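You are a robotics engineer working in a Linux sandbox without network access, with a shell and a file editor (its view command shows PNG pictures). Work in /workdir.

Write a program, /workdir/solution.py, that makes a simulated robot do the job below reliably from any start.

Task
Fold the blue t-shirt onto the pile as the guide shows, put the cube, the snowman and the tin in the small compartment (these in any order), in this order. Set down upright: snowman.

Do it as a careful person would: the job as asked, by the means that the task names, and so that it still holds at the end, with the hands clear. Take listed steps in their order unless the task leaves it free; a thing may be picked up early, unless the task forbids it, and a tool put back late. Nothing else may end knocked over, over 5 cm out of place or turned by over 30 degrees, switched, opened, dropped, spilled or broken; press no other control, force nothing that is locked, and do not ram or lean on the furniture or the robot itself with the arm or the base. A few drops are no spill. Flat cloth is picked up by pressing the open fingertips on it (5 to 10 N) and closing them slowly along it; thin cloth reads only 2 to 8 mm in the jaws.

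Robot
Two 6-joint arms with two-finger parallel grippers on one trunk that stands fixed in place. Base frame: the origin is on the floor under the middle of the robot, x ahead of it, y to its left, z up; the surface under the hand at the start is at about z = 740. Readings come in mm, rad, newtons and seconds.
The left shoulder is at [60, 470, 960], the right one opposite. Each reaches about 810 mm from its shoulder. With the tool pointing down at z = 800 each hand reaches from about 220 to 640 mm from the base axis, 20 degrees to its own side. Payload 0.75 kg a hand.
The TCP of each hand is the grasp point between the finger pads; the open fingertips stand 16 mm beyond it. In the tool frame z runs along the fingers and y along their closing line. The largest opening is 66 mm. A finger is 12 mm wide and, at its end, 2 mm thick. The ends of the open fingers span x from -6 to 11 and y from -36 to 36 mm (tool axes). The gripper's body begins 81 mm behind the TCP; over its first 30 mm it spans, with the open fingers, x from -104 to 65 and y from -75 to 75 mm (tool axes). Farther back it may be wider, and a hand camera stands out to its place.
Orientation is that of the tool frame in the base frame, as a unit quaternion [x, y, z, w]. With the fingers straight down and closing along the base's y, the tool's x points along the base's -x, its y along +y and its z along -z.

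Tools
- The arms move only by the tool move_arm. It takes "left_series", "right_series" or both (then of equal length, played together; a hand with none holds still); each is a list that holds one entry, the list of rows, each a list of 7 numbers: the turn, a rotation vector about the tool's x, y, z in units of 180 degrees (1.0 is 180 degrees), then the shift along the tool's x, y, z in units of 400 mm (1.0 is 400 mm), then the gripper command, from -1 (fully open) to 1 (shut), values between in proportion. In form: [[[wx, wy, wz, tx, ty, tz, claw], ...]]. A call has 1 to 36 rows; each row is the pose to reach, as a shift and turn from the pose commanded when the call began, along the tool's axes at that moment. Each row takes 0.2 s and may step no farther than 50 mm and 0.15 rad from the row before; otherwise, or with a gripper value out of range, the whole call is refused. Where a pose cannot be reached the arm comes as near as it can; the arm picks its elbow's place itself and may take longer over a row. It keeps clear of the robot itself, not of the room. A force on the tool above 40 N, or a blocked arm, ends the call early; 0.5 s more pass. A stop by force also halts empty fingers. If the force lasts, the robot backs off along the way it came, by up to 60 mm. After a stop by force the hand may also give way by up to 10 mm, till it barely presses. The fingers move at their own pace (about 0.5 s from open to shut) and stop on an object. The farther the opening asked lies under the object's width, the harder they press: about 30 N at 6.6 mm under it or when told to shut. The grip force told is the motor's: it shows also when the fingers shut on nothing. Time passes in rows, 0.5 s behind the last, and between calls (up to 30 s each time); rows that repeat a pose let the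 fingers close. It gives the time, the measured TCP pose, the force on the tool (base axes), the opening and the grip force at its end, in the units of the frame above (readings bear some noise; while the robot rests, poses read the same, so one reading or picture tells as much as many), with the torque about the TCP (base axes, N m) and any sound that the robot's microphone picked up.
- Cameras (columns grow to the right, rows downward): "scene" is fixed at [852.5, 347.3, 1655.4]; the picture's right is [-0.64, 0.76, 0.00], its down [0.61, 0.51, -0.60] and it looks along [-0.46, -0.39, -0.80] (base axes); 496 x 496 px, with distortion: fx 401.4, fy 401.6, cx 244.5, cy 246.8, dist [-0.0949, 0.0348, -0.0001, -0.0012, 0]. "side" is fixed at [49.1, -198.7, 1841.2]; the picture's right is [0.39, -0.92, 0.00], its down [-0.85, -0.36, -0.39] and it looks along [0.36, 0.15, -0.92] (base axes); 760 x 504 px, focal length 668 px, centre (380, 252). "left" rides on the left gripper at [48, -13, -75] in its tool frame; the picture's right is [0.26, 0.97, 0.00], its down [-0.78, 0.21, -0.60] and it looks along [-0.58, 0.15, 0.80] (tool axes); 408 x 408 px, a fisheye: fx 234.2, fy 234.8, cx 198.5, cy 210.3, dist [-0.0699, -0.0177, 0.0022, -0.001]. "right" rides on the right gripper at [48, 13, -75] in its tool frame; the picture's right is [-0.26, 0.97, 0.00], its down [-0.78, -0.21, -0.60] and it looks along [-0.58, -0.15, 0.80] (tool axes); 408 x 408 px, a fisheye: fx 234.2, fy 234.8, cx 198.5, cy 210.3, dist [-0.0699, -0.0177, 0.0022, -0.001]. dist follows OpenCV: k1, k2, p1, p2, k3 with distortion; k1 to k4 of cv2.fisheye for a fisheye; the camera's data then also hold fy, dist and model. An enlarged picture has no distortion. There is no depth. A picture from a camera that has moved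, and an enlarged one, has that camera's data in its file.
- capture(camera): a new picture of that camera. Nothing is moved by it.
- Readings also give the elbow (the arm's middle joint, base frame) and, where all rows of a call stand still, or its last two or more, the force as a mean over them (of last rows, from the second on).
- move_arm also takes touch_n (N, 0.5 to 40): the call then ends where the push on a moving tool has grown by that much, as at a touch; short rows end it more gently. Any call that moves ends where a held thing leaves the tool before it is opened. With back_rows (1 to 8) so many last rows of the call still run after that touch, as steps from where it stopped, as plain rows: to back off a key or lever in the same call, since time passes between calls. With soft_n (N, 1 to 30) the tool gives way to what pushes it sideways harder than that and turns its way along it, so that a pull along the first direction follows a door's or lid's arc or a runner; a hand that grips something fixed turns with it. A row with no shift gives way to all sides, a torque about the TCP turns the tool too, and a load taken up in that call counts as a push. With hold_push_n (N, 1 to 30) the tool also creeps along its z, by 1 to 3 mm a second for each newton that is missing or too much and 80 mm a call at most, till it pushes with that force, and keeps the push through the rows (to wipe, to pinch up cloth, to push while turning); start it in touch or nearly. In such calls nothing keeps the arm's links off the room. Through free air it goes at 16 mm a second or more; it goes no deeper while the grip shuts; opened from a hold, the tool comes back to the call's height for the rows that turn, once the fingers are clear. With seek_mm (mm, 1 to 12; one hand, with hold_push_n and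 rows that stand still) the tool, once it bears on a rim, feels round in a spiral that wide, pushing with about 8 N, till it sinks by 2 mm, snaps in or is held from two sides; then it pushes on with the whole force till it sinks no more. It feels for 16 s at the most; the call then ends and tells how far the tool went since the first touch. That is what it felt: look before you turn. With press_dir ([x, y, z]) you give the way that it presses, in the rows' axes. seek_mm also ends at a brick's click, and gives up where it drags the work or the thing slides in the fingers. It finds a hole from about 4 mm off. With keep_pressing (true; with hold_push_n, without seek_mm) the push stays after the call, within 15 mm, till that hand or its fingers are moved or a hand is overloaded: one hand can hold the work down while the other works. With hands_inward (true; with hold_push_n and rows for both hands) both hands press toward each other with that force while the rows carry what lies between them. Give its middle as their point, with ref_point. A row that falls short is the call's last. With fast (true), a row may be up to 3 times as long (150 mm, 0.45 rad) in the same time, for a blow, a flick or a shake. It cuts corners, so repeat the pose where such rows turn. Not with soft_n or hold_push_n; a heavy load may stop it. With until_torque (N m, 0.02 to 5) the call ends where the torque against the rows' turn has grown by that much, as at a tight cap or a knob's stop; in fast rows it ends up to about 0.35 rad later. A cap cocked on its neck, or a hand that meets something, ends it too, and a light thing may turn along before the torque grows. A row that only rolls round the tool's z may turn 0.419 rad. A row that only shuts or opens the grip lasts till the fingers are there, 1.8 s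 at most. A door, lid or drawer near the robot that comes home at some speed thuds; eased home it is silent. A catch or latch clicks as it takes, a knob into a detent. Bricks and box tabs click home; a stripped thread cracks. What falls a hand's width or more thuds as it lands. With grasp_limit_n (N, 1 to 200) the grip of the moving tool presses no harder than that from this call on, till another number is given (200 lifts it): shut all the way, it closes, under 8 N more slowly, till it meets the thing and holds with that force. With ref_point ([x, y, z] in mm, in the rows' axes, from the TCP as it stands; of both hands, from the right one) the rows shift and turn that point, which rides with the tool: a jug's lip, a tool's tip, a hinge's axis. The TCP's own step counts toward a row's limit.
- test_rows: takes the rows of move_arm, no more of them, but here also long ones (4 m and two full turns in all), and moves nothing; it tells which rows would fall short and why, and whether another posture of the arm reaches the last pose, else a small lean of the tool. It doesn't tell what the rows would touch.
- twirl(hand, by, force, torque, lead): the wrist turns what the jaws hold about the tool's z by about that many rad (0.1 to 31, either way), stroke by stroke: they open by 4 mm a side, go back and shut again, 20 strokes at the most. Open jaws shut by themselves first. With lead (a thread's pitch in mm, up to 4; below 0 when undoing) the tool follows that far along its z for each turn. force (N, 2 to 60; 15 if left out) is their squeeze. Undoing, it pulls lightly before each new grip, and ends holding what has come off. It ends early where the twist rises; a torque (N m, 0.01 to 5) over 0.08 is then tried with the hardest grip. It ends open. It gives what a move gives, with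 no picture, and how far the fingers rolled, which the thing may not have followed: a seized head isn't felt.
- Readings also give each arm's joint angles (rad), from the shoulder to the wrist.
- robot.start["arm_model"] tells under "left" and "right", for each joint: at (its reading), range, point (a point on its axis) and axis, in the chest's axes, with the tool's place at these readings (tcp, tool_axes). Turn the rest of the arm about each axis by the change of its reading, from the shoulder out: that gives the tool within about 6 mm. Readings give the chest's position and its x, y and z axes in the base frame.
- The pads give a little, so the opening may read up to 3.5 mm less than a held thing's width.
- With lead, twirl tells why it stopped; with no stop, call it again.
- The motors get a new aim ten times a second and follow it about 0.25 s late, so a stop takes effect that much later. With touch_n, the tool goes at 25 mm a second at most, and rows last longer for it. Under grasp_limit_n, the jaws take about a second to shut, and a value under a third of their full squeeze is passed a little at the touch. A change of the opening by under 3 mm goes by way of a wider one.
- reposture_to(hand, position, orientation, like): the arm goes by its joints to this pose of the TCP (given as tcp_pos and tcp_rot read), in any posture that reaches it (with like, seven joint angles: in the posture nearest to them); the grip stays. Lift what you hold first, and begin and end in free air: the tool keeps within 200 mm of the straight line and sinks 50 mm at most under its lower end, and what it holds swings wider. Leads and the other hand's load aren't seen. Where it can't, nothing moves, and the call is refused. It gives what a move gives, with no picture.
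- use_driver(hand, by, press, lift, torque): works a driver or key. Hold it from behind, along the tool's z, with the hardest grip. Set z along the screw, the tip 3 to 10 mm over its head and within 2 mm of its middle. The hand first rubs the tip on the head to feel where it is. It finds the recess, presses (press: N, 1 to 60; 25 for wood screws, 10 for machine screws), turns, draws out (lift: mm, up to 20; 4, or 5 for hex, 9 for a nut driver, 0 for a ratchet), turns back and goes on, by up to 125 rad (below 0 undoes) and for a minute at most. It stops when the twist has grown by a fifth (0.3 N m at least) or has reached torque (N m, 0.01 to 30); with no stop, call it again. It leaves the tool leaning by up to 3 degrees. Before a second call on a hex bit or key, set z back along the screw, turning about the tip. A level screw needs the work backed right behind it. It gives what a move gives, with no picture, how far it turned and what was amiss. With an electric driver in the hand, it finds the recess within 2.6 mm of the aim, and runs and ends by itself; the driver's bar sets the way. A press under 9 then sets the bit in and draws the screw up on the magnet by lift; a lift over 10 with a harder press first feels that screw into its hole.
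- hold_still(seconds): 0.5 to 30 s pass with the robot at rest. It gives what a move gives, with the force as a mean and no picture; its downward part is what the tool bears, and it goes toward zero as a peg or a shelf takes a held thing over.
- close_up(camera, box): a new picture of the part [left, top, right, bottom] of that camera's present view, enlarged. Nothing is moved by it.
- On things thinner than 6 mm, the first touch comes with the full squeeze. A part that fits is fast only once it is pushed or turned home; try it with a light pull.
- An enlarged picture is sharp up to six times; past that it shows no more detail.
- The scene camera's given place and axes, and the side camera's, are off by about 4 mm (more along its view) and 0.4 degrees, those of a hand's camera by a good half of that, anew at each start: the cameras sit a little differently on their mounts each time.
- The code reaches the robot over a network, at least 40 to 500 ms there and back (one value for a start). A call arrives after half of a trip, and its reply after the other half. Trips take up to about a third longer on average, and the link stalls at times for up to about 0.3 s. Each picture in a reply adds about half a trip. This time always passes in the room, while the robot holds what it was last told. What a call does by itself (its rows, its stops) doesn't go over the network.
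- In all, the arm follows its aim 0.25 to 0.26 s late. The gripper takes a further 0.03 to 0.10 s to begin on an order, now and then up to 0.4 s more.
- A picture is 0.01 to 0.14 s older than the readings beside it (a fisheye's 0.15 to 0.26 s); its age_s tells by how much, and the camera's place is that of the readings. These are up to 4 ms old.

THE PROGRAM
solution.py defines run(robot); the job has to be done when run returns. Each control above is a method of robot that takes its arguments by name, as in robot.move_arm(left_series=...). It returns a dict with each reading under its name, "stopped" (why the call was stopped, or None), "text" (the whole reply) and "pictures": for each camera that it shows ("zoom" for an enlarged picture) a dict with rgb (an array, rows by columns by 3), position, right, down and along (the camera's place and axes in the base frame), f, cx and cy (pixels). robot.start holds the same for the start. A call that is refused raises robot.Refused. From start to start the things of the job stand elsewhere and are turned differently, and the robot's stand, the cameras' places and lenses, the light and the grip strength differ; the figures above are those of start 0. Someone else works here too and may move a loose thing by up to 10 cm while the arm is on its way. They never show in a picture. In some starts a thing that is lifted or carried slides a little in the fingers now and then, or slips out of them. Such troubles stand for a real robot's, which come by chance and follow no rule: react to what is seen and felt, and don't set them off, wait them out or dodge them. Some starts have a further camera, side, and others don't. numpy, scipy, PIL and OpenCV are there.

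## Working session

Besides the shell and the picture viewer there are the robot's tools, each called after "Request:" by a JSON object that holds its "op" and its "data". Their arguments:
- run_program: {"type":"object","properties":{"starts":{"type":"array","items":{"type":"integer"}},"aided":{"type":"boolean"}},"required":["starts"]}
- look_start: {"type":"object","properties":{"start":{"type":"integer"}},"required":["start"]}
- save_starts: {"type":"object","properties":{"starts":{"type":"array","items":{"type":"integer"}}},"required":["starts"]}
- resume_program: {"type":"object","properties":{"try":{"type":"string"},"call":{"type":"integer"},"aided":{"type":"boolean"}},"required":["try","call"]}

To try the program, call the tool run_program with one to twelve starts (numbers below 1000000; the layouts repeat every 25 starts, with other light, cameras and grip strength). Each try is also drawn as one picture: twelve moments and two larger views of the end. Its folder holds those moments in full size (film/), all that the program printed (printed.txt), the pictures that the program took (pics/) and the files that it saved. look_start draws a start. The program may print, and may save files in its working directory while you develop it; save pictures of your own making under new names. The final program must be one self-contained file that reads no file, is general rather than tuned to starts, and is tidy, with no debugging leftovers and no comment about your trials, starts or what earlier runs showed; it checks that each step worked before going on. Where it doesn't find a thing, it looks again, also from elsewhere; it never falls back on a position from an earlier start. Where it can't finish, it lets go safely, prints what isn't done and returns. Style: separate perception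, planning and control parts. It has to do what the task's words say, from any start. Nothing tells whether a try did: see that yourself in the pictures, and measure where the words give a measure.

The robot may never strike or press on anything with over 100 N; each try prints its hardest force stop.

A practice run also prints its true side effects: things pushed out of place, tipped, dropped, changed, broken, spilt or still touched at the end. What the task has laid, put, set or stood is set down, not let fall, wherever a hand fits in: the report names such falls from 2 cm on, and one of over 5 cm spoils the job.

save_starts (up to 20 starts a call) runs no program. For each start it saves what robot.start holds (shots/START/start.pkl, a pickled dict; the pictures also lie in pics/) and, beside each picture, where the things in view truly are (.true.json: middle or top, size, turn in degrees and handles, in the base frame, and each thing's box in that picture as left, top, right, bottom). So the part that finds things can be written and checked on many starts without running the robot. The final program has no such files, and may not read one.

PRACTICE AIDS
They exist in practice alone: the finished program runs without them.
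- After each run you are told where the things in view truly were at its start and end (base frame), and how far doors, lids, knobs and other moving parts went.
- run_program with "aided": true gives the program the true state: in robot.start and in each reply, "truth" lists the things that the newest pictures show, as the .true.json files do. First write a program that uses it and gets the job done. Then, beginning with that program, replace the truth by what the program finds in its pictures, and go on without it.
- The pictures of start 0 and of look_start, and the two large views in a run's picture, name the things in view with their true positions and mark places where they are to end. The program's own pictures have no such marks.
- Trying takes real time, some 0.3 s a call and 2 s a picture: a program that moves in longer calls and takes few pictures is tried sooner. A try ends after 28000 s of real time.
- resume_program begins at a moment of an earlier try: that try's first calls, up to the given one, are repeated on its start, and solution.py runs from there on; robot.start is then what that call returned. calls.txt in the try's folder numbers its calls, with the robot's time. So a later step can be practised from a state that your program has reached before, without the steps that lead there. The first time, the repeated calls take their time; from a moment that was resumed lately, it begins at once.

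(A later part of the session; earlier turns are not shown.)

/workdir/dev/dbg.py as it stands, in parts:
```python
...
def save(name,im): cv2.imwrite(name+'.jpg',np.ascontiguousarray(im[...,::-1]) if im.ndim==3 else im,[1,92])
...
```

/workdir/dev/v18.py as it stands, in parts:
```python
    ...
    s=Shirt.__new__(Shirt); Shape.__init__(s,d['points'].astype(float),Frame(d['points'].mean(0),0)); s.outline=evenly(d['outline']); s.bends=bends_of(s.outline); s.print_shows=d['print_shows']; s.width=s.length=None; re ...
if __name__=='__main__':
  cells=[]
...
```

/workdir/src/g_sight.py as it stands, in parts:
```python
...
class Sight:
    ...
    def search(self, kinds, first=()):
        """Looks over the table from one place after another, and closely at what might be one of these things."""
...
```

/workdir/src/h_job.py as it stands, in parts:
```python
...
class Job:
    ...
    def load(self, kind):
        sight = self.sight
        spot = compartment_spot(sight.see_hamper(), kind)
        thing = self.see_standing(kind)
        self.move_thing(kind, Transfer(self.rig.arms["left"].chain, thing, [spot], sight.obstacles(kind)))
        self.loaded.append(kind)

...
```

View /workdir/runs/030_start161/film.png

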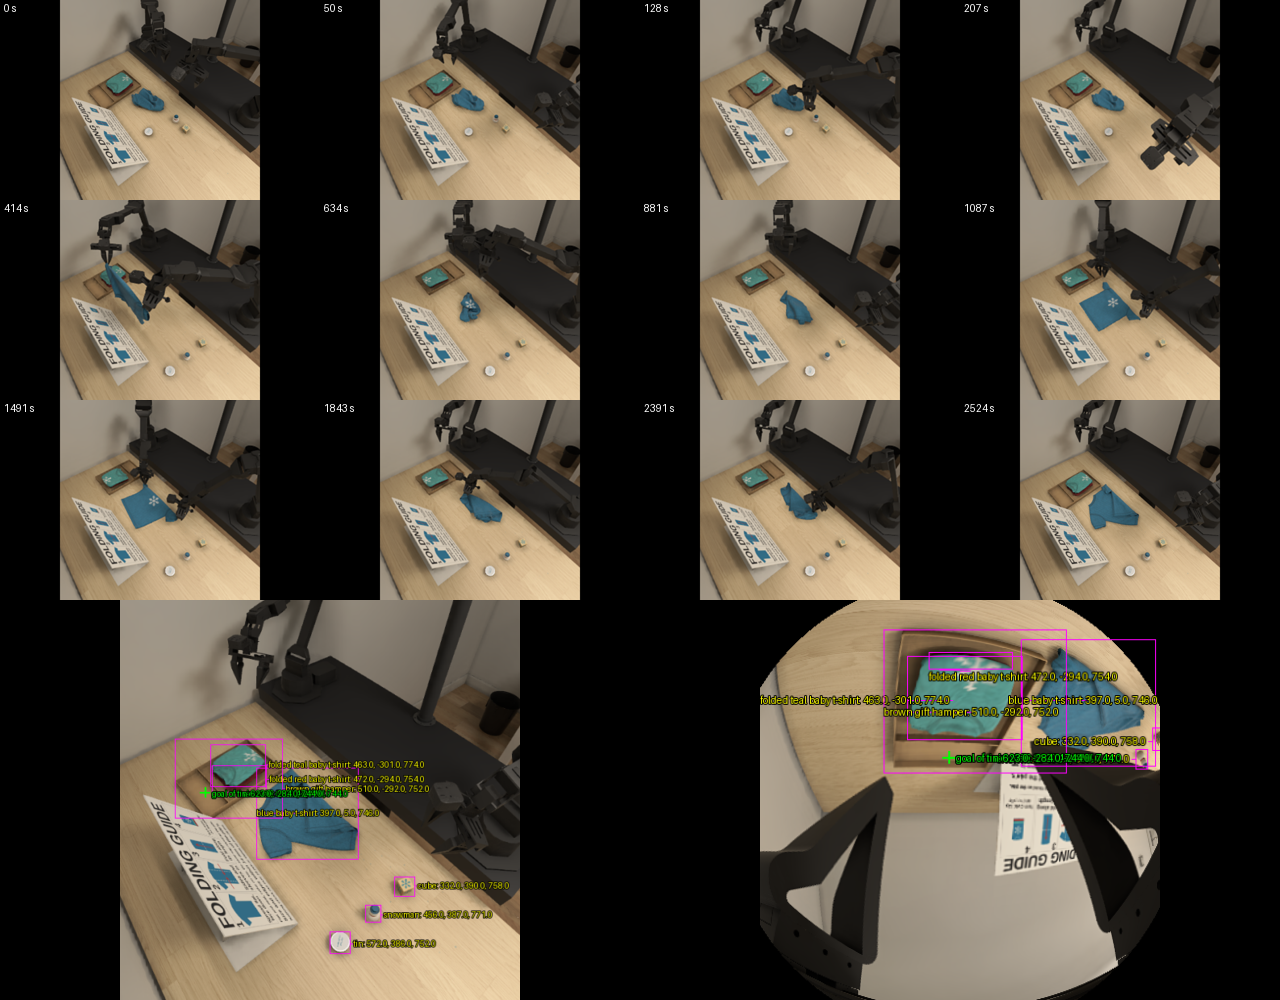

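```bash
cd /workdir && cat src/g_sight.py
```

```text
# ======================================================================================================================
# The job: looking for things
# ======================================================================================================================

class Sight:
    """Looks at things with the hands' cameras, and keeps where they were last seen."""

    def __init__(self, rig):
        self.rig, self.things, self.last_aim, self.shirt, self.stacked = rig, {}, np.zeros(2), None, False
        self.hamper, self.hamper_pictures, self.pile_in_hamper = None, None, ((Hamper.PILE, 0.0), 0.0)
        views = look_down(rig, np.array([420.0, 0.0]), 300, 430)
        self.edge = table_edge(views[0] + views[1])
        rig.guide = Guide(look_down(rig, np.array([600.0, -40.0]), 280, 400, ("left",))[0])
        self.near = float(np.clip(self.edge + 10, np.clip(rig.guide.origin[0] - 355, 275, 285), 322))
        self.middle = np.array([self.near + 170, 0.0])

    def obstacles(self, but=None):
        things = [thing for kind, thing in self.things.items() if kind is not but]
        return Obstacles(self.rig.guide, things, self.shirt, self.hamper)

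    def see_shirt(self, z=TABLE + 4):
        for shift in ((0, 0), (0, -170), (0, 170), (-120, 0)):
            centre = self.middle + shift
            try:
                views = look_down(self.rig, centre, 290, 430, HANDS, (2, 1))
                self.shirt = Shirt(Grid.around(centre, 290), views, z)
                return self.shirt
            except Trouble as trouble:
                last = trouble
        raise last

    def see_hamper(self, expected=None):
        """Looks with the right hand, from the expected x, y and heading on, till it is right above the hamper."""
        *first, angle = expected or (*self.hamper.origin, self.hamper.angle)
        places = [np.add(first, shift) for shift in ((0, 0), (0, 0), (0, -130), (0, 130), (90, 0), (-90, 0))]
        for centre in places:
            pictures = look_down(self.rig, centre, 225, 400, ("right",))[0]
            hamper = find_hamper(pictures, centre, self.stacked, self.edge, angle)
            if hamper is None:
                continue
            places[1][:] = hamper.origin
            if hamper.contrast > 0.1 and (norm(hamper.origin - centre) < 45 or centre is not places[0]):
                self.hamper, self.hamper_pictures = hamper, pictures
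                return hamper
        raise Trouble("the hamper is not in sight")

    @property
    def pile(self):
        """The pile's frame; it goes along with the hamper."""
        offset, twist = self.pile_in_hamper
        return Frame(self.hamper.world(*offset), self.hamper.angle + twist)

    def measure_pile(self):
        """Takes the pile's place from the last look at the hamper."""
        top = top_garment(self.pile, self.hamper_pictures, Hamper.PILE_TOP - 8, PILE_COLOUR)
        if top is None:
            raise Trouble("the pile is not in sight")
        self.pile_in_hamper = self.hamper.local(top.frame.origin), top.frame.angle - self.hamper.angle
        return top.frame

    def stacked_shirt(self):
        """The shirt as it lay on the pile at the last look at the hamper, or None."""
        shirt = top_garment(self.pile, self.hamper_pictures, Hamper.PILE_TOP + 12, SHIRT_COLOUR)
        self.stacked = shirt is not None
        return shirt

    def best_sighting(self, kind, pictures, centre, radius, floor=TABLE, skip=()):
        grid = Grid.around(centre, radius, 4.0)
        places = grid.points(floor)
        keep = (places[..., 0] > self.edge) & (self.rig.guide.room(places[..., None, :], np.zeros(1)) > 10)
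        for point in skip:
            keep &= np.linalg.norm(places[..., :2] - point, axis=-1) > 45
        if self.stacked:
            keep &= np.linalg.norm(places[..., :2] - self.pile.origin, axis=-1) > 110
        keep[0, 0] = True
        return max((Thing(kind, picture, places[keep][:, :2], floor) for picture in pictures),
                   key=lambda thing: thing.score)

    def see_closely(self, kinds, centre, floor=TABLE, hand="left"):
        """Looks from close above for one of these kinds of things, standing or fallen. Gives the thing, or None."""
        kinds = [*kinds, *FALLEN_SNOWMEN] if SNOWMAN in kinds else kinds
        for _ in range(3):
            pictures = look_down(self.rig, centre, 85, 250, (hand,))[0]
            thing = max((self.best_sighting(kind, pictures, centre, 45, floor) for kind in kinds),
                        key=lambda thing: thing.score)
            if norm(thing.xy - centre) < 30 or thing.score < 0.6 * thing.kind.least:
                break
            centre = thing.xy
        if not thing.found:
            return None
        self.things[SNOWMAN if thing.fallen else thing.kind] = thing
        return thing

    def still_there(self, thing):
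        """A last look from the left hand, which is about to take the thing. It is not doubted twice in one place."""
        doubted, self.last_aim = norm(thing.xy - self.last_aim) < 5, thing.xy
        if doubted or thing.fallen:
            return True
        picture, = hand_views(self.rig, "left", circle(thing.xy, 60, thing.floor + 15))
        return Thing(thing.kind, picture, thing.xy[None], thing.floor).score > 0.6 * thing.kind.least

    def search(self, kinds, first=()):
        """Looks over the table from one place after another, and closely at what might be one of these things."""
        missing = list(kinds)
        shifts = ((20, 220), (-70, 60), (60, 420), (130, 80), (-90, 330), (0, -120), (0, 560))
        for centre in [*first, *(self.middle + shifts)]:
            pictures = look_down(self.rig, centre, 250, 400, ("left",), (2, 2))[0]
            checked = [thing.xy for kind, thing in self.things.items() if kind not in missing]
            for _ in range(5):
                guess = max((self.best_sighting(kind, pictures, centre, 230, skip=checked) for kind in KINDS),
                            key=lambda thing: thing.score)
                if guess.score < 0.22:
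                    break
                thing = self.see_closely(KINDS, guess.xy)
                checked.append(guess.xy)
                missing = [kind for kind in missing if not thing or self.things.get(kind) is not thing]
                if not missing:
                    return
        raise Trouble(f"the {missing[0].name} is not in sight")

    def see_thing(self, kind):
        last = self.things[kind]
        if not self.see_closely([kind], last.xy, last.floor):
            self.search([kind], [last.xy])
        return self.things[kind]
```

```bash
cd /workdir && cat src/c_cloth.py src/e_plan1.py | cut -c1-130
```

```text
# ======================================================================================================================
# Perception: cloth
# ======================================================================================================================

SHIRT_COLOUR, PILE_COLOUR, ROBOT_COLOUR = range(3)


def colour_masks(picture):
    """Channels that tell how far each pixel is the blue shirt, the pile's top, and the robot."""
    tint = tints(picture.rgb, 0.8)
    red, yellow = np.moveaxis(tint[..., :2] - picture.wood, -1, 0)
    bare = (np.abs(red) < 0.08) & (np.abs(yellow) < 0.1)
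    light = tint[..., 2] - np.percentile(tint[bare, 2] if bare.sum() > 500 else tint[..., 2], 75)
    cool = red < -0.3
    blue = cool & (yellow < 0.46 * red)
    dark = (light < -1.1) & ~cool & (red < 0.55)
    return np.dstack([blue, cool & ~blue, dark]).astype(np.uint8) * 255


def largest(mask):
    count, labels, stats, _ = cv2.connectedComponentsWithStats(mask.astype(np.uint8))
    return labels == 1 + stats[1:, cv2.CC_STAT_AREA].argmax() if count > 1 else mask


def footprint(grid, views, z, colour=SHIRT_COLOUR):
    """Where every view that sees the level z shows this colour."""
    shown, denied = np.zeros(grid.shape, bool), np.zeros(grid.shape, bool)
    points = grid.points(z)
    for picture in [picture for view in views for picture in view]:
        masks, seen = picture.sample(points, colour_masks(picture))
        inside = masks[..., colour] > 127
        shown |= seen & inside
        denied |= seen & ~inside & ~grow(masks[..., ROBOT_COLOUR] > 127, 2)
    return shown & ~denied


def filled(mask):
    contours, _ = cv2.findContours(mask.astype(np.uint8), cv2.RETR_EXTERNAL, cv2.CHAIN_APPROX_NONE)
    return cv2.drawContours(np.zeros(mask.shape, np.uint8), contours, -1, 1, -1) > 0


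def evenly(outline):
    """An outline smoothed, running anticlockwise, with one point to the millimetre."""
    line = sum(np.roll(outline, shift, 0) for shift in range(-2, 3)) / 5
    line = line if cv2.contourArea(line.astype(np.float32), True) > 0 else line[::-1]
    run = np.r_[0, np.cumsum(np.linalg.norm(np.diff(line, axis=0), axis=1))]
    return np.array([np.interp(np.arange(0, run[-1]), run, column) for column in line.T]).T


def bends_of(outline):
    """By how many degrees an outline turns at each of its points; above zero at a corner that points outward."""
    chords = np.roll(outline, -13, 0) - outline
    headings = np.degrees(np.arctan2(chords[:, 1], chords[:, 0]))
    return wrap(headings - np.roll(headings, 13))


class Shape:
    """An outline on the table, as the points inside it, one to the square millimetre, in a frame of its own."""

    def __init__(self, points, frame):
        self.points = points
        self.set_frame(frame)

    def set_frame(self, frame):
        self.frame = frame
        self.u, self.v = frame.local(self.points).T

    def along(self, v):
        """The least and the greatest u on the line v; not numbers where it misses the shape."""
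        u = self.u[np.abs(self.v - v) < 1.5]
        return np.array([u.min(), u.max()] if len(u) > 8 else [np.nan, np.nan])

    def across(self, u):
        v = self.v[np.abs(self.u - u) < 1.5]
        return np.array([v.min(), v.max()] if len(v) > 8 else [np.nan, np.nan])

    def centre_on_sides(self, first, last):
        """Lays the u axis midway between the sides, as they run between two values of u. Gives their distance."""
        stations = np.linspace(first, last, 12)
        sides = np.array([self.across(u) for u in stations])
        known = ~np.isnan(sides[:, 0])
        if known.sum() < 4:
            return 0.0
        slope, offset = np.polyfit(stations[known], sides[known].mean(1), 1)
        self.set_frame(Frame(self.frame.world(0, offset), self.frame.angle + np.degrees(np.arctan(slope))))
        return float(np.median(np.diff(sides[known])))


class Shirt(Shape):
    """The blue shirt. Where its hem shows, `width` is the hem's and the frame runs from its middle into the body."""

    def __init__(self, grid, views, z=TABLE + 4):
        blue = largest(footprint(grid, views, z))
        whole = grow(grow(filled(blue), -2), 2)
        if whole.sum() < 4000:
            raise Trouble("the blue t-shirt is not in sight")
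        points = grid.where(whole)
        super().__init__(points, Frame(points.mean(0), 0))
        contours, _ = cv2.findContours(whole.astype(np.uint8), cv2.RETR_EXTERNAL, cv2.CHAIN_APPROX_NONE)
        self.outline = evenly(grid.xy(max(contours, key=len)[:, 0]))
        self.bends = bends_of(self.outline)
        self.print_shows = (whole & ~blue).sum() > 250
        self.width = self.length = None

    def square_end(self, widths, angles, depth=70.0):
        """Looks for an end of the outline that is square and of a width in this range, and sets the frame there."""
        sparse, best = self.points[::7], (0.965, None)
        for angle in angles:
            u, v = Frame((0, 0), angle).local(sparse).T
            end = np.partition(u, 40)[40]
            band = v[(u > end + 10) & (u < end + depth)]
            low, high = np.percentile(band, [2, 98]) @ np.array([[98, -2], [-2, 98]]) / 96
            fill = 7 * (u < end + depth).sum() / ((high - low) * depth)
            if widths[0] < high - low < widths[1] and fill > best[0]:
                best = fill, Frame(Frame((0, 0), angle).world(end, (low + high) / 2), angle)
        if best[1] is not None:
            self.set_frame(best[1])
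            self.length = self.u[np.abs(self.v) < 60].max()
            self.width = self.centre_on_sides(15, 170 if self.length > 290 else depth + 10)
            self.set_frame(Frame(self.frame.world(np.nanmedian([self.along(v)[0] for v in range(-60, 61, 20)]), 0),
                                 self.frame.angle))
            self.length = self.u[np.abs(self.v) < 60].max()
        return best[1] is not None

    def on_outline(self, *indices):
        return self.outline[np.array(indices) % len(self.outline)]

    def is_corner(self, index, least):
        """Whether the outline has a corner there that points outward."""
        near = np.take(self.bends, index + np.arange(-14, 15), mode="wrap")
        return near[14] >= max(near.max(), least)

    def corners(self, least):
        """Pairs of indices of neighbouring corners."""
        corners = [index for index in np.flatnonzero(self.bends > least) if self.is_corner(index, least)]
        return zip(corners, corners[1:] + [index + len(self.outline) for index in corners[:1]])

    def cuffs(self):
        """The sleeves' ends that lie flat in the outline, as indices of the corner at the underarm and the other."""
        cuffs = []
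        for a, b in self.corners(38):
            before, first, second, after = self.on_outline(a - 60, a, b, b + 60)
            if 42 < norm(second - first) < 86 and b - a < 1.14 * norm(second - first):
                flares = np.array([first - before, after - second]) @ unit(second - first)
                if flares.min() < 30 and np.ptp(flares) > 6:
                    cuffs.append((a, b) if flares[0] > flares[1] else (b, a))
        return cuffs

    def sticks_out(self, *indices):
        """Whether these points of the outline end a part that is no wider than a sleeve."""
        middle = self.on_outline(*indices).mean(0)
        return (np.linalg.norm(self.points - middle, axis=1) < 70).sum() < 6100

    def collar(self):
        """The indices of the collar's two tips, where the outline shows it between long, sloping shoulders."""
        for a, b in self.corners(22):
            first, second = self.on_outline(a, b)
            frame = Frame((first + second) / 2, heading(second - first) - 90)
            dips = -frame.local(self.on_outline(*range(a, b)))[:, 0]
            hollow = 60 < norm(second - first) < 100 and 5 < dips.max() < 26 and dips.mean() > 0.5 * dips.max()
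            tops = [frame.local(self.on_outline(*(tip + side * np.array([0, 60, 110])))) * (-1, side)
                    for tip, side in ((a, -1), (b, 1))]
            slopes = np.array([[90 - heading(run) for run in np.diff(top, axis=0)] for top in tops])
            if hollow and (slopes > (3, -25)).all() and (slopes < (55, 65)).all():
                return a, b
        return None

    def straight_run(self, index, sense, most, least=20):
        """How far the outline runs on from a corner before it bends again, and that bend."""
        bends = np.take(self.bends, index + sense * np.arange(least, most + 12), mode="wrap")
        first = int(np.argmax(np.r_[(bends < -20) | (bends > 36), True]))
        if first >= most - least:
            return most, 0.0
        sharpest = first + np.abs(bends[first:first + 12]).argmax()
        return least + sharpest, bends[sharpest]

    def sleeve(self, side):
        """The points, as u and v, of what lies beyond the body on its left (1) or right (-1) side."""
        beyond = (side * self.v > self.width / 2 + 10) & (self.u > 60)
        return np.c_[self.u[beyond], self.v[beyond]]

    def sleeve_step(self, side):
        """With the shoulders folded down over the body: how far a sleeve's underside sticks out past its top edge."""
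        tops = np.array([self.along(side * (self.width / 2 + out))[0] for out in range(7, 62, 2)])
        tops = tops[~np.isnan(tops)]
        return (np.maximum.accumulate(tops) - tops).max() if len(tops) >= 15 else np.inf

    def tips(self):
        """The corners that stick out of the outline, the farthest first, each with the way into the cloth."""
        sparse = self.points[::3]
        hull = cv2.convexHull(sparse.astype(np.float32))[:, 0]
        tips = []
        for point in hull[np.argsort(-np.linalg.norm(hull - sparse.mean(0), axis=1))]:
            if all(norm(point - other) > 55 for other, _ in tips):
                tips.append((point, self.inward(point)))
        return tips

    def inward(self, point):
        return unit(self.points[np.linalg.norm(self.points - point, axis=1) < 35].mean(0) - point)


# ======================================================================================================================
# Planning: the shirt
# ======================================================================================================================

HEAP_AREA, SPREAD_AREA = 31000, 48000
FOLD_LINE, CUFF_AT = 72.0, np.array([234.0, 176.0])


def corner_grip(shirt, corner, depth=13.0, opening=36.0, slack=45.0, pitch=0.0):
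    """Closes across a corner of the cloth."""
    inward = shirt.inward(corner)
    grip = Grip(corner + depth * inward, heading(inward) + 90, opening, slack, pitch=pitch)
    grip.inward = inward
    return grip


def hanging_grip(shirt, corner):
    return corner_grip(shirt, corner, 17.0, 46.0, slack=30.0, pitch=22.0)


def tip_grips(shirt, hand, hamper):
    """Where a hand may take the shirt to hang it, the best first: what sticks out, rather on its own side."""
    middle, bias = shirt.points.mean(0), SIDE[hand] * (0.25 if len(shirt.points) < HEAP_AREA else 0.8)
    tips = sorted((tip for tip, _ in shirt.tips()), key=lambda tip: -bias * (tip - middle)[1] - norm(tip - middle))
    return [hanging_grip(shirt, tip) for tip in [tip for tip in tips if hamper.distance(tip) > 25] or tips]


def cuff_grips(shirt, halved, hamper):
    """The cuffs that show, each with the hand that has to hold it for the shirt to come to lie face down."""
    grips = []
    for lower, upper in shirt.cuffs() if len(shirt.points) > HEAP_AREA else []:
        corner = shirt.on_outline(lower)[0]
        right = corner[1] < shirt.points[:, 1].mean() if halved else (upper > lower) != shirt.print_shows
        if hamper.distance(corner) > 25 and shirt.sticks_out(lower, upper):
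            grips.append(("right" if right else "left", hanging_grip(shirt, corner)))
    return sorted(grips, key=lambda choice: choice[0] != "right")


def sleeve_grips(shirt):
    """A cuff that shows, and the corner that the outline reaches from there after both shoulders' length."""
    for lower, upper in shirt.cuffs():
        sense, size = np.sign(upper - lower), len(shirt.outline)
        ends = [index for index in upper + sense * np.arange(370, 490) if shirt.is_corner(index, 45)]
        if ends:
            sharpest = max(ends, key=lambda end: shirt.bends[end % size])
            pair = sorted(shirt.on_outline(lower, sharpest), key=lambda corner: -corner[1])
            if norm(pair[0] - pair[1]) > 260:
                return dict(zip(HANDS, [corner_grip(shirt, corner) for corner in pair]))
    return None


def trailing_corner(shirt, side):
    """Of a shirt dragged away from one side: where to take the end that trails, and whether a cuff lies flat there."""
    last = shirt.outline[(side * shirt.outline[:, 1]).argmax()]
    for index in sorted((a for a, _ in shirt.corners(38)), key=lambda a: -shirt.outline[a, 0]):
        run, end = shirt.straight_run(index, side, 95)
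        before, corner, after = shirt.on_outline(index - 40 * side, index, index + 47 * side)
        square = 70 < side * wrap(heading(after - corner) - heading(corner - before)) < 100
        if side * (last - corner)[1] < 15 and square and 47 < run < 92:
            return shirt.on_outline(index + side * (run if end > 0 else min(run - 20, 45)))[0], True
    return last, False


def folded_shoulder_grips(shirt):
    """With the shoulders folded down over the body, toward the robot: the sleeves' top edges beside the body."""
    frame, grips = shirt.frame, {}
    for side in (1, -1):
        tucked = shirt.sleeve_step(side) > 1.5
        v = side * (shirt.width / 2 + (12 if tucked else 17))
        slope = np.nan_to_num(shirt.along(v + side * 8)[0] - shirt.along(v - side * 4)[0]) / 12
        inward = unit(frame.along - side * frame.across * np.clip(slope, -0.3, 0.35))
        grips["left" if side * frame.across[1] > 0 else "right"] = Grip.on_edge(
            frame.world(shirt.along(v)[0], v), inward, 14 if tucked else 17, slack=15)
    return grips if all(np.isfinite(grip.point).all() for grip in grips.values()) else None


def open_shoulder_grips(shirt):
    """With the collar in the outline, on the side away from the robot: the sleeves' top edges beyond the seams."""
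    tips, grips = shirt.collar(), {}
    if not tips or abs(wrap(heading(np.diff(shirt.on_outline(*tips), axis=0)[0]) - 90)) > 70:
        return None
    for hand, tip in zip(("right", "left"), tips):
        index = tip + SIDE[hand] * (shirt.straight_run(tip, SIDE[hand], 126, 70)[0] - 14)
        before, edge, after = shirt.on_outline(index - 12, index, index + 12)
        grips[hand] = Grip.on_edge(edge, left_of(unit(after - before)), 16, slack=20)
    return grips


def arc(arm, start, end, height, count=8, twist=(0.0, 0.0, 0.0)):
    """Steps along half an ellipse, on which the hand also makes a turn, given as a vector in degrees."""
    steps = []
    for share in np.arange(1, count + 1) / count:
        position = start + (end - start) * (1 - np.cos(np.pi * share)) / 2 + UP * height * np.sin(np.pi * share)
        steps.append(reachable(arm.chain, position, turn(np.radians(twist) * share) @ arm.rotation, speed=150))
    return steps


def cuff_grip(shirt, side):
    """The outermost end of a sleeve of the flat shirt."""
    sleeve = shirt.sleeve(side)
    u = sleeve[(side * sleeve[:, 1]).argmax(), 0] - 16
    edge = shirt.frame.world(u, shirt.across(u)[(1 + side) // 2])
    return Grip.on_edge(edge, -side * shirt.frame.across, 22, slack=10, scoop=22)


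def cuff_fold_steps(arm, shirt, grip, side, line):
    """Takes a cuff over the shirt, so that its side follows and comes to lie along the fold line.

    A sleeve straightens as it is drawn, so the cuff is mirrored from nearer to where it lies on a taut shirt.
    """
    seen = shirt.frame.local(grip.end) * (1, side)
    u, v = seen + np.clip(CUFF_AT - seen, -9, 9)
    end = shirt.frame.world(u + 10, side * (2 * line + 4 - v))
    return arc(arm, at(grip.end, TABLE + 3), at(end, TABLE + 14.5 - 2.5 * side), 0.58 * (v - line))


def hem_grip(shirt, side):
    """The shirt's side at a corner of the hem."""
    u = shirt.u[(side * shirt.v - 0.4 * shirt.u).argmax()] + 14
    edge = shirt.frame.world(u, shirt.across(u)[(1 + side) // 2])
    return Grip.on_edge(edge, -side * shirt.frame.across, 17, slack=10, scoop=15, yaw=shirt.frame.angle)


def hem_fold_steps(arm, shirt, grip, side, line):
    """Takes a corner of the hem over the fold line, far enough to stay there; the fingers turn with it."""
    v = side * shirt.frame.local(grip.end)[1]
    end = shirt.frame.world(14, side * min(2 * line - 8 - v, line - 30))
    return arc(arm, at(grip.end, TABLE + 3), at(end, TABLE + 9), 42, 6, side * 32 * at(shirt.frame.along, 0))


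def matching_fold_line(shirt, side):
    """With one side folded in: the fold line for the other, which makes up for most of what the first is off."""
    edge = side * np.nanmean([shirt.across(u)[(1 + side) // 2] for u in (30, 110, 190, 270)])
    return FOLD_LINE + np.clip(0.8 * np.nan_to_num(FOLD_LINE - 1.5 - edge), -8, 8)


def collar_grips(shirt):
    """The shoulders to both sides of the collar, once the sides are folded in."""
    frame, grips = shirt.frame, {}
    for hand, edge in zip(("right", "left"), shirt.across(shirt.length - 45)):
        v, inward = SIDE[hand] * min(abs(edge) - 8, 70), direction(frame.angle + 180 + SIDE[hand] * 30)
        grips[hand] = Grip.on_edge(frame.world(shirt.along(v)[1], v), inward, 21, slack=10)
    return grips


def length_fold_steps(arms, shirt, grips):
    """Takes the shoulders over to the hem and a little past it, as far as the robot's stand leaves room."""
    places, ways = {hand: shirt.frame.local(grip.end) for hand, grip in grips.items()}, {}
    ends = {hand: shirt.frame.world(shirt.length - 42 - u, v) for hand, (u, v) in places.items()}
    cramped = max(nearest_x(90) - min(end[0] for end in ends.values()), 0)
    for hand, grip in grips.items():
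        end = at(ends[hand] + cramped * shirt.frame.along, TABLE + 18)
        ways[hand] = arc(arms[hand], at(grip.end, TABLE + 3), end, 85, 12, -SIDE[hand] * 50 * UP)
    return kept_apart(arms, ways)


class Carry:
    """Takes the folded shirt up by its sides at the collar's end, and lays it on the pile from the fold on.

    The packet's frame runs from the collar to the fold, the pile's from its middle to the collar. The fingers reach in
    past the hem's sides, which lie hidden at the two points `hem`.
    """

    SCOOP, STEEP, FOLD_AT = 30.0, 75.0, -86.0

    def __init__(self, packet, hem, table_edge):
        self.frame = frame = packet.frame
        self.fold = np.mean([packet.u[side * packet.v > 40].max() for side in (1, -1)]) - 2
        u = max(np.nanmean([packet.along(v)[0] for v in (-60, 60)]) + 24, frame.local(hem)[:, 0].mean() - 8,
                frame.local((table_edge + 18, frame.origin[1]))[0])
        self.reach, self.grips = self.fold - u, {}
        sides = np.array([packet.across(u + shift) for shift in (-4, 0, 4)])
        if np.isnan(sides).any():
            raise Trouble("the folded t-shirt has no straight sides")
        for hand, edge, hidden in zip(("right", "left"), np.median(sides, 0), np.sort(frame.local(hem)[:, 1])):
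            bite = np.clip(SIDE[hand] * (edge - hidden) + 20, 27, 46)
            self.grips[hand] = Grip.on_edge(frame.world(u, edge), -SIDE[hand] * frame.across, bite, 8, slack=0,
                                            scoop=self.SCOOP, yaw=frame.angle)
        self.opening = max(grip.opening for grip in self.grips.values())

    def step(self, arm, position, slope, spin):
        """The hand turns with the cloth's slope, and by `spin` about the vertical."""
        side, angle = SIDE[arm.name], self.frame.angle + spin
        slant = np.radians(self.SCOOP + 18 * np.sin(np.radians(slope))) * at(direction(angle + 90 - side * 90), 0)
        return reachable(arm.chain, position, turn(-slant) @ tool(angle + 0.8 * side * slope), speed=140)

    def steps(self, arms, pile):
        spin, level, ways = wrap(pile.angle - self.frame.angle - 180), Hamper.PILE_TOP, {}
        run, rise = self.reach * direction(self.STEEP)
        for hand, grip in self.grips.items():
            arm, way = arms[hand], []
            v = self.frame.local(grip.end)[1]
            for slope in np.linspace(0, self.STEEP, 8)[1:]:
                u, z = np.array([self.reach, self.reach - 2]) * direction(slope)
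                way.append(self.step(arm, at(self.frame.world(self.fold - u, v), TABLE + 5 + z), slope, 0))
            high = level + rise + 22
            ends = at(self.frame.world(self.fold - run, v), high), at(pile.world(self.FOLD_AT + 8, -v), high)
            for share in np.r_[(1 - np.cos(np.linspace(0, np.pi, 15))) / 2, 1, 1, 1]:
                way.append(self.step(arm, ends[0] + share * (ends[1] - ends[0]), self.STEEP, share * spin))
            for slope in np.linspace(self.STEEP, 0, 8):
                u, z = np.array([self.reach, self.reach - 6]) * direction(slope)
                position = at(pile.world(self.FOLD_AT + u - 18 * (slope / self.STEEP) ** 2, -v), level + 8 + z)
                way.append(self.step(arm, position, slope, spin))
            ways[hand] = way
        return kept_apart(arms, ways)


def take_back_grip(shirt, pile):
    """The middle of that part of the shirt which lies on the pile."""
    points = shirt.points[(np.abs(pile.local(shirt.points)) < 60).all(1)]
    middle = points[np.linalg.norm(points - points.mean(0), axis=1).argmin()]
    return Grip(middle, pile.angle + 90, 50, 45, Hamper.PILE_TOP + 4)


def pat_steps(arm, pile):
    """The open fingertips press the shirt flat on the pile, at one place after another."""
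    steps = []
    for u, v in ((48, 24), (0, 24), (-48, 24), (-48, -24), (0, -24), (48, -24)):
        low = at(pile.world(u, v), Hamper.PILE_TOP + 5)
        rotation = eased(arm.chain, low, leaned(arm.chain, low, tool(pile.angle - 180)))
        steps += [Step(low + 56 * UP, rotation, 56), Step(low, speed=110), Step(seconds=0.3), Step(low + 56 * UP)]
    return steps


# ======================================================================================================================
# Planning: the hamper and the small things
# ======================================================================================================================

def slide_steps(arm, hamper, poses):
    """For a hand that holds the hamper's divider: the Steps that take the hamper through poses of x, y and heading."""
    last, steps = np.array([*hamper.origin, hamper.angle]), []
    for pose in np.array(poses, float):
        count = int(max(norm(pose[:2] - last[:2]) / 18, abs(pose[2] - last[2]) / 7)) + 2
        for x, y, angle in np.linspace(last, pose, count + 1)[1:]:
            position = at(Frame((x, y), angle).world(Hamper.DIVIDER, 0), TABLE + 12)
            yaw = yaw_of(arm.rotation) + angle - hamper.angle
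            steps.append(Step(position, eased(arm.chain, position, leaned(arm.chain, position, tool(yaw)))))
        last = pose
    return steps


class Obstacles:
    """What stands about on the table, as upright posts in rows of x, y, radius and the height of the top."""

    def __init__(self, guide, things=(), shirt=None, hamper=None):
        posts = [(*thing.xy, thing.kind.radius, thing.floor + thing.kind.height) for thing in things]
        if shirt is not None:
            posts += [(*point, 4.0, TABLE + 50) for point in shirt.outline[::10]]
        if hamper is not None:
            posts += [(*point, 1.0, Hamper.RIM) for point in hamper.world(*Hamper.rim(12.0)[0].T)]
            posts += [(*hamper.world(Hamper.DIVIDER, v), 1.0, Hamper.RIM) for v in range(-108, 109, 12)]
            posts += [(*hamper.world(Hamper.PILE + 85, v), 6.0, Hamper.PILE_TOP + 30) for v in range(-80, 81, 10)]
        self.guide, self.posts = guide, np.array(posts + [(0.0, 0.0, 0.0, 0.0)])

    def room(self, centres, radii):
        """How far a set of balls stays off the posts, the guide and the table."""
        aside = np.linalg.norm(centres[:, None, :2] - self.posts[:, :2], axis=-1) - self.posts[:, 2]
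        above = centres[:, None, 2] - self.posts[:, 3]
        rooms = np.where(above > 0, np.hypot(np.maximum(aside, 0), above), aside) - radii[:, None]
        return min(rooms.min(), self.guide.room(centres, radii), (centres[:, 2] - radii).min() - TABLE + 8)

    def hand_room(self, chain, position, rotation, opening):
        centres, radii = chain.balls(position, rotation)
        fingers = [(0, side * (opening / 2 + 1 + back / 8), -back) for side in (-1, 1) for back in (3, 20, 40)]
        return self.room(np.r_[position + fingers @ rotation.T, centres[1:]], np.r_[[4.0, 6.0, 9.0] * 2, radii[1:]])

    def highest_between(self, start, end, margin):
        line = np.linspace(start[:2], end[:2], 30)
        aside = np.linalg.norm(line[:, None] - self.posts[:, :2], axis=-1).min(0) - self.posts[:, 2]
        return np.max(self.posts[aside < margin, 3], initial=TABLE)


class Transfer:
    """How a hand takes a thing and sets it down at one of several spots, leaning alike at both so it stays upright.

    A spot is a point on the floor there with the yaws that the hand may have. With `swing` the hand comes from over
    the head of a fallen thing and turns it up by so many degrees on the way.
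    """

    PAST_WAIST, LEAST_PITCH, MOST_PITCH = 8.0, -42, 54

    def __init__(self, chain, thing, spots, obstacles, swing=0):
        self.chain, self.thing, self.obstacles, self.swing = chain, thing, obstacles, swing
        self.opening, self.release = min(OPEN, thing.kind.width + 26), thing.kind.width + 9
        yaws, plans = np.add(thing.angle, [180] if swing else thing.kind.yaws), []
        for pitch in range(max(self.LEAST_PITCH + swing, 0), self.MOST_PITCH + 1, 5):
            take = min((self.pose(thing.waist, yaw, pitch, self.opening) for yaw in yaws), key=lambda pose: pose[0])
            puts = [self.pose(spot + thing.kind.waist * UP, yaw, pitch - swing, self.release, self.errand(spot))
                    for spot, choice in spots for yaw in choice]
            put = min(puts, key=lambda pose: pose[0])
            plans.append((take[0] + put[0] + 0.6 * pitch, take[1:], put[1:]))
        self.cost, self.take, self.put = min(plans, key=lambda plan: plan[0])
        self.goal = self.put[0] - self.PAST_WAIST * self.put[1][:, 2] - thing.kind.waist * UP

    def errand(self, spot):
        climb = self.obstacles.highest_between(self.thing.xy, spot, 60) - TABLE
        return 0.02 * norm(spot[:2] - self.thing.xy) + 0.2 * climb

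    def pose(self, waist, yaw, pitch, opening, cost=0.0):
        """The cost, the position and the rotation for holding a thing's waist."""
        rotation = tool(yaw, pitch)
        position = waist + self.PAST_WAIST * rotation[:, 2]
        strain = self.chain.strain(np.array([position, position + 70 * UP]), np.array([rotation[:, 2]] * 2)).max()
        roll = abs(wrap(yaw - bearing(self.chain, position)))
        cost += 20 * max(strain + 3, 0) + 0.06 * roll + 3 * max(0, roll - 120)
        if cost < 400:
            cost += 4 * max(9 - self.obstacles.hand_room(self.chain, position, rotation, opening), 0)
        return cost, position, rotation

    def carry_steps(self):
        """Low over the table and whatever lies between."""
        (start, first), (end, last) = self.take, self.put
        rise = self.obstacles.highest_between(start, end, 60) + 14 - self.thing.floor
        toward = [bearing(self.chain, position) for position in (start, end)]
        yaws = [angle + wrap(yaw_of(rotation) - angle) for angle, rotation in zip(toward, (first, last))]
        steps = []
        for share in np.linspace(0, 1, 9):
            position = at(start + share * (end - start), start[2] + rise)
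            rotation = turn(np.radians(share * (yaws[1] - yaws[0])) * UP) @ first
            rotation = rotation @ turn([0, np.radians(share * self.swing), 0])
            steps.append(Step(position, eased(self.chain, position, rotation), speed=140))
        return steps


def parking_spots(chain, thing, bare, grid, obstacles, least_x):
    """Spots on bare wood at the left, out of the way of the folding. A fallen thing is laid across the arm's way."""
    free = grow(bare, -40 / grid.pitch)
    twists, most_x = ((-90, 90), 515) if thing.fallen else ((-45, 0, 45), 601)
    points = table_points((max(least_x, 290), most_x), (355, 571), 30)
    return [(point, [bearing(chain, point) + twist for twist in twists]) for point in points
            if grid.value(free, point) and obstacles.room(point[None] + 12 * UP, np.zeros(1)) > 19
            and (np.linalg.norm(obstacles.posts[:, :2] - point[:2], axis=1) > 100).all()
            and obstacles.guide.room(point[None], np.zeros(1)) > 80]


def compartment_spot(hamper, kind):
    """The things stand in a row along the small compartment; the fingers close along that row."""
    u, v = {TIN: (0, 62), CUBE: (6, -2), SNOWMAN: (2, -64)}[kind]
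    return at(hamper.world(Hamper.COMPARTMENT + u, v), Hamper.FLOOR), [hamper.angle, hamper.angle + 180]
```

```bash
cd /workdir && ls runs/030_start150/pics | tail -30; tail -22 runs/030_start150/calls.txt; cat runs/030_start150/pics/$(ls runs/030_start150/pics | grep json | tail -1); ls runs/030_start161/pics | tail -8; tail -5 runs/030_start161/calls.txt; cat src/g_setup.py; cat dev/t1.py
```

```text
359_zoom.json
359_zoom.png
362_zoom.json
362_zoom.png
372_zoom.json
372_zoom.png
376_zoom.json
376_zoom.png
381_zoom.json
381_zoom.png
384_zoom.json
384_zoom.png
393_zoom.json
393_zoom.png
396_zoom.json
396_zoom.png
399_zoom.json
399_zoom.png
403_zoom.json
403_zoom.png
407_zoom.json
407_zoom.png
417_zoom.json
417_zoom.png
420_zoom.json
420_zoom.png
423_zoom.json
423_zoom.png
426_zoom.json
426_zoom.png
357 634.8 s hold_still
358 635.0 s close_up
359 638.5 s move_arm
360 640.1 s move_arm
361 642.9 s move_arm
362 651.0 s move_arm
363 656.4 s move_arm
364 658.7 s move_arm
365 663.0 s move_arm
366 664.3 s hold_still
367 664.5 s close_up
368 667.1 s move_arm
369 668.4 s hold_still
370 668.6 s close_up
371 670.1 s move_arm
372 671.4 s hold_still
373 671.6 s close_up
374 673.4 s move_arm
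375 674.6 s hold_still
376 674.9 s close_up
377 676.4 s move_arm
378 678.8 s move_arm
{"position": [544.6, -460.4, 985.6], "right": [0.2881, 0.9556, -0.0616], "down": [0.7993, -0.2047, 0.5649], "along": [0.5273, -0.212, -0.8228], "f": 345.5, "cx": 222.0, "cy": 480.2, "age_s": 0.245}990_zoom.json
990_zoom.png
991_zoom.json
991_zoom.png
992_zoom.json
992_zoom.png
993_zoom.json
993_zoom.png
1458 2520.0 s move_arm
1459 2521.1 s hold_still
1460 2521.1 s close_up
1461 2522.6 s move_arm
1462 2524.4 s move_arm
# ======================================================================================================================
# The job: getting to know the table and the arms
# ======================================================================================================================

def table_points(x_range, y_range, pitch):
    return Grid(x_range, y_range, pitch).points(TABLE).reshape(-1, 3)


def circle(centre, radius, z=TABLE):
    return np.array([at(centre[:2] + radius * direction(angle), z) for angle in range(0, 360, 20)])


def rest(rig, hand):
    """Takes a hand out of the scene camera's view of the work."""
    work = table_points((250, 700), (-550, 450), 40)
    rig.swing(hand, *rest_pose(rig.arms[hand].chain, hand, rig.scene.position, work))


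def map_table(rig):
    for hand in HANDS:
        rest(rig, hand)
    pictures = rig.scene_pictures(table_points((180, 820), (-620, 680), 20), 110)
    rig.table.add(pictures)
    rig.learn_wood("scene", pictures)
    return pictures


def calibrate(rig, hand):
    """Shows the hand's camera the table from varied poses, and learns from that how the arm's readings are off."""
    arm = rig.arms[hand]
    poses = calibration_poses(arm.chain, hand)
    rig.swing(hand, poses[0][0] + 50 * UP, poses[0][1])
    pictures = []
    for position, rotation in poses:
        rig.move(**{hand: Step(position, rotation)})
        rig.wait()
        first = len(arm.calibration.sightings) < 2
        pictures.append(rig.hand_picture(hand))
        sighting = rig.table.locate(pictures[-1], (35, 12, 4) if first else (10, 4))
        if sighting:
            arm.calibration.note(arm.q, *sighting)
            rig.recalibrate()
        if len(arm.calibration.sightings) >= 8:
            break
    rig.learn_wood(hand, pictures)
    if len(arm.calibration.sightings) < 4:
        raise Trouble(f"the {hand} hand's camera does not find its place over the table")


def hand_views(rig, hand, points, tiles=(1, 1)):
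    """Enlarged pictures from a hand at rest, in columns and rows, that cover these points as far as it sees them."""
    whole = rig.hand_cameras[hand]
    whole.position, whole.axes = rig.arms[hand].calibration.camera(rig.arms[hand].q)
    size, overlap = np.array(whole.rgb.shape[1::-1]), 3 if tiles[1] == 1 else 16
    pixels = np.clip(whole.project(points), 8, size - 8)
    low, span = pixels.min(0), np.ptp(pixels, axis=0) / tiles
    boxes = [np.r_[np.maximum(low + cell * span - overlap, 0), np.minimum(low + (cell + 1) * span + overlap, size)]
             for cell in map(np.array, np.ndindex(*tiles))]
    return [rig.hand_picture(hand, [int(v) for v in box]) for box in boxes]


def look_down(rig, centre, radius, height=420.0, hands=HANDS, tiles=(1, 1)):
    """Empty hands look down at a part of the table. Gives each one's pictures."""
    closest = 170 if len(hands) > 1 else 0
    poses = {hand: view_pose(rig.arms[hand].chain, centre, height, closest, rig.guide) for hand in hands}
    for hand, arm in rig.arms.items():
        if hand not in hands and arm.least_gap is None and SIDE[hand] * arm.position[1] < 300:
            stand_by(rig, hand)
    rig.travel(**{hand: Step(*pose, OPEN) for hand, pose in poses.items()})
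    for hand in hands:
        if not rig.arms[hand].synced:
            rig.swing(hand, *poses[hand])
    rig.wait()
    return [hand_views(rig, hand, circle(centre, radius), tiles) for hand in hands]


import glob
for f in sorted(glob.glob('src/*.py'))+['dev/dbg.py']: exec(open(f).read())
def P_(d):
    p=Picture.__new__(Picture); p.__dict__.update(d); return p
def V_(d):
    V=[[P_(p) for p in v] for v in d['V']]
    for v in V:
        if getattr(v[0],'wood',None) is None:
            im,seen=Grid((300,600),(-150,450),2.0).view(v,TABLE); w=wood_tint(tints(im),seen)[:2]
            for p in v: p.wood=w
    return V
```

```bash
cd /workdir && cat > dev/v50.py <<'E'
import sys,glob,json,re,numpy as np,cv2
from PIL import Image
def top(files,z=744,x=(200,720),y=(-330,330),s=2.6):
    X,Y=np.meshgrid(np.arange(x[1],x[0],-s),np.arange(y[1],y[0],-s),indexing='ij'); P=np.dstack([X,Y,X*0+z])
    out=np.zeros(X.shape+(3,),np.uint8); have=np.zeros(X.shape,bool)
    for f in files:
        j=json.load(open(f[:-3]+'json')); im=np.array(Image.open(f).convert('RGB'))
        d=P-j['position']; w=d@j['along']; u=j['f']*(d@j['right'])/w+j['cx']; v=j['f']*(d@j['down'])/w+j['cy']
        ok=(w>0)&(u>0)&(v>0)&(u<im.shape[1]-1)&(v<im.shape[0]-1)
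        r=cv2.remap(im,u.astype('f4'),v.astype('f4'),cv2.INTER_LINEAR)
        ok&=~have; out[ok]=r[ok]; have|=ok&(r.sum(-1)>120)
    return out
def groups(run):
    fs=sorted([f for f in glob.glob(run+'/pics/*_zoom.png')],key=lambda f:int(re.search(r'(\d+)_zoom',f)[1]))
    calls=[l.split() for l in open(run+'/calls.txt')]; cu=[c for c in calls if c[3]=='close_up']
    assert len(cu)==len(fs),(len(cu),len(fs))
    G=[]
    for c,f in zip(cu,fs):
        if G and int(c[0])==G[-1][-1][0]+1: G[-1].append((int(c[0]),float(c[1]),f))
        else: G.append([(int(c[0]),float(c[1]),f)])
    return G
def sheet(tiles,cols):
    while len(tiles)%cols: tiles.append(tiles[0]*0)
    return np.vstack([np.hstack(tiles[i:i+cols]) for i in range(0,len(tiles),cols)])
if __name__=='__main__':
  for s in sys.argv[2:]:
    run=f'runs/{sys.argv[1]}_start{s}'; tiles=[]
    for g in groups(run):
        pos=[json.load(open(f[:-3]+'json'))['position'] for _,_,f in g]
        if len(g)==4 and np.ptp(np.array(pos)[:,1])>100:
            t=top([f for _,_,f in g],s=3.2); t=np.clip(t*(190/max(np.percentile(t,80),1)),0,255).astype('u1')
            cv2.putText(t,f'{len(tiles)} c{g[0][0]} {g[0][1]:.0f}s',(2,12),0,0.42,(255,0,0),1); tiles.append(t)
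    Image.fromarray(sheet(tiles,8)).save(f'/tmp/seq{s}.png'); print(s,len(tiles))
E
python dev/v50.py 030 161 151 160 156 153 155 159 158
cat > dev/v51.py <<'E'
import sys; sys.path.insert(0,'dev')
from v50 import *
tiles=[]
for s in sys.argv[2:]:
    G=groups(f'runs/{sys.argv[1]}_start{s}')
    for g in G[::-1]:
        j=json.load(open(g[0][2][:-3]+'json'))
        if j['position'][2]>1080 and j['position'][1]<-100: break
    im=Image.open(g[0][2]).convert('RGB'); im.thumbnail((420,420)); t=np.zeros((420,420,3),'u1'); t[:im.size[1],:im.size[0]]=im
    t=np.clip(t*(200/max(np.percentile(t,85),1)),0,255).astype('u1')
    cv2.putText(t,s,(2,18),0,0.7,(255,0,0),2); tiles.append(t)
Image.fromarray(sheet(tiles,4)).save('/tmp/piles.png')
E
python dev/v51.py 030 150 151 152 153 154 155 156 157 158 159 160
```

```text
161 64
151 48
160 64
156 40
153 32
155 24
159 32
158 16
```

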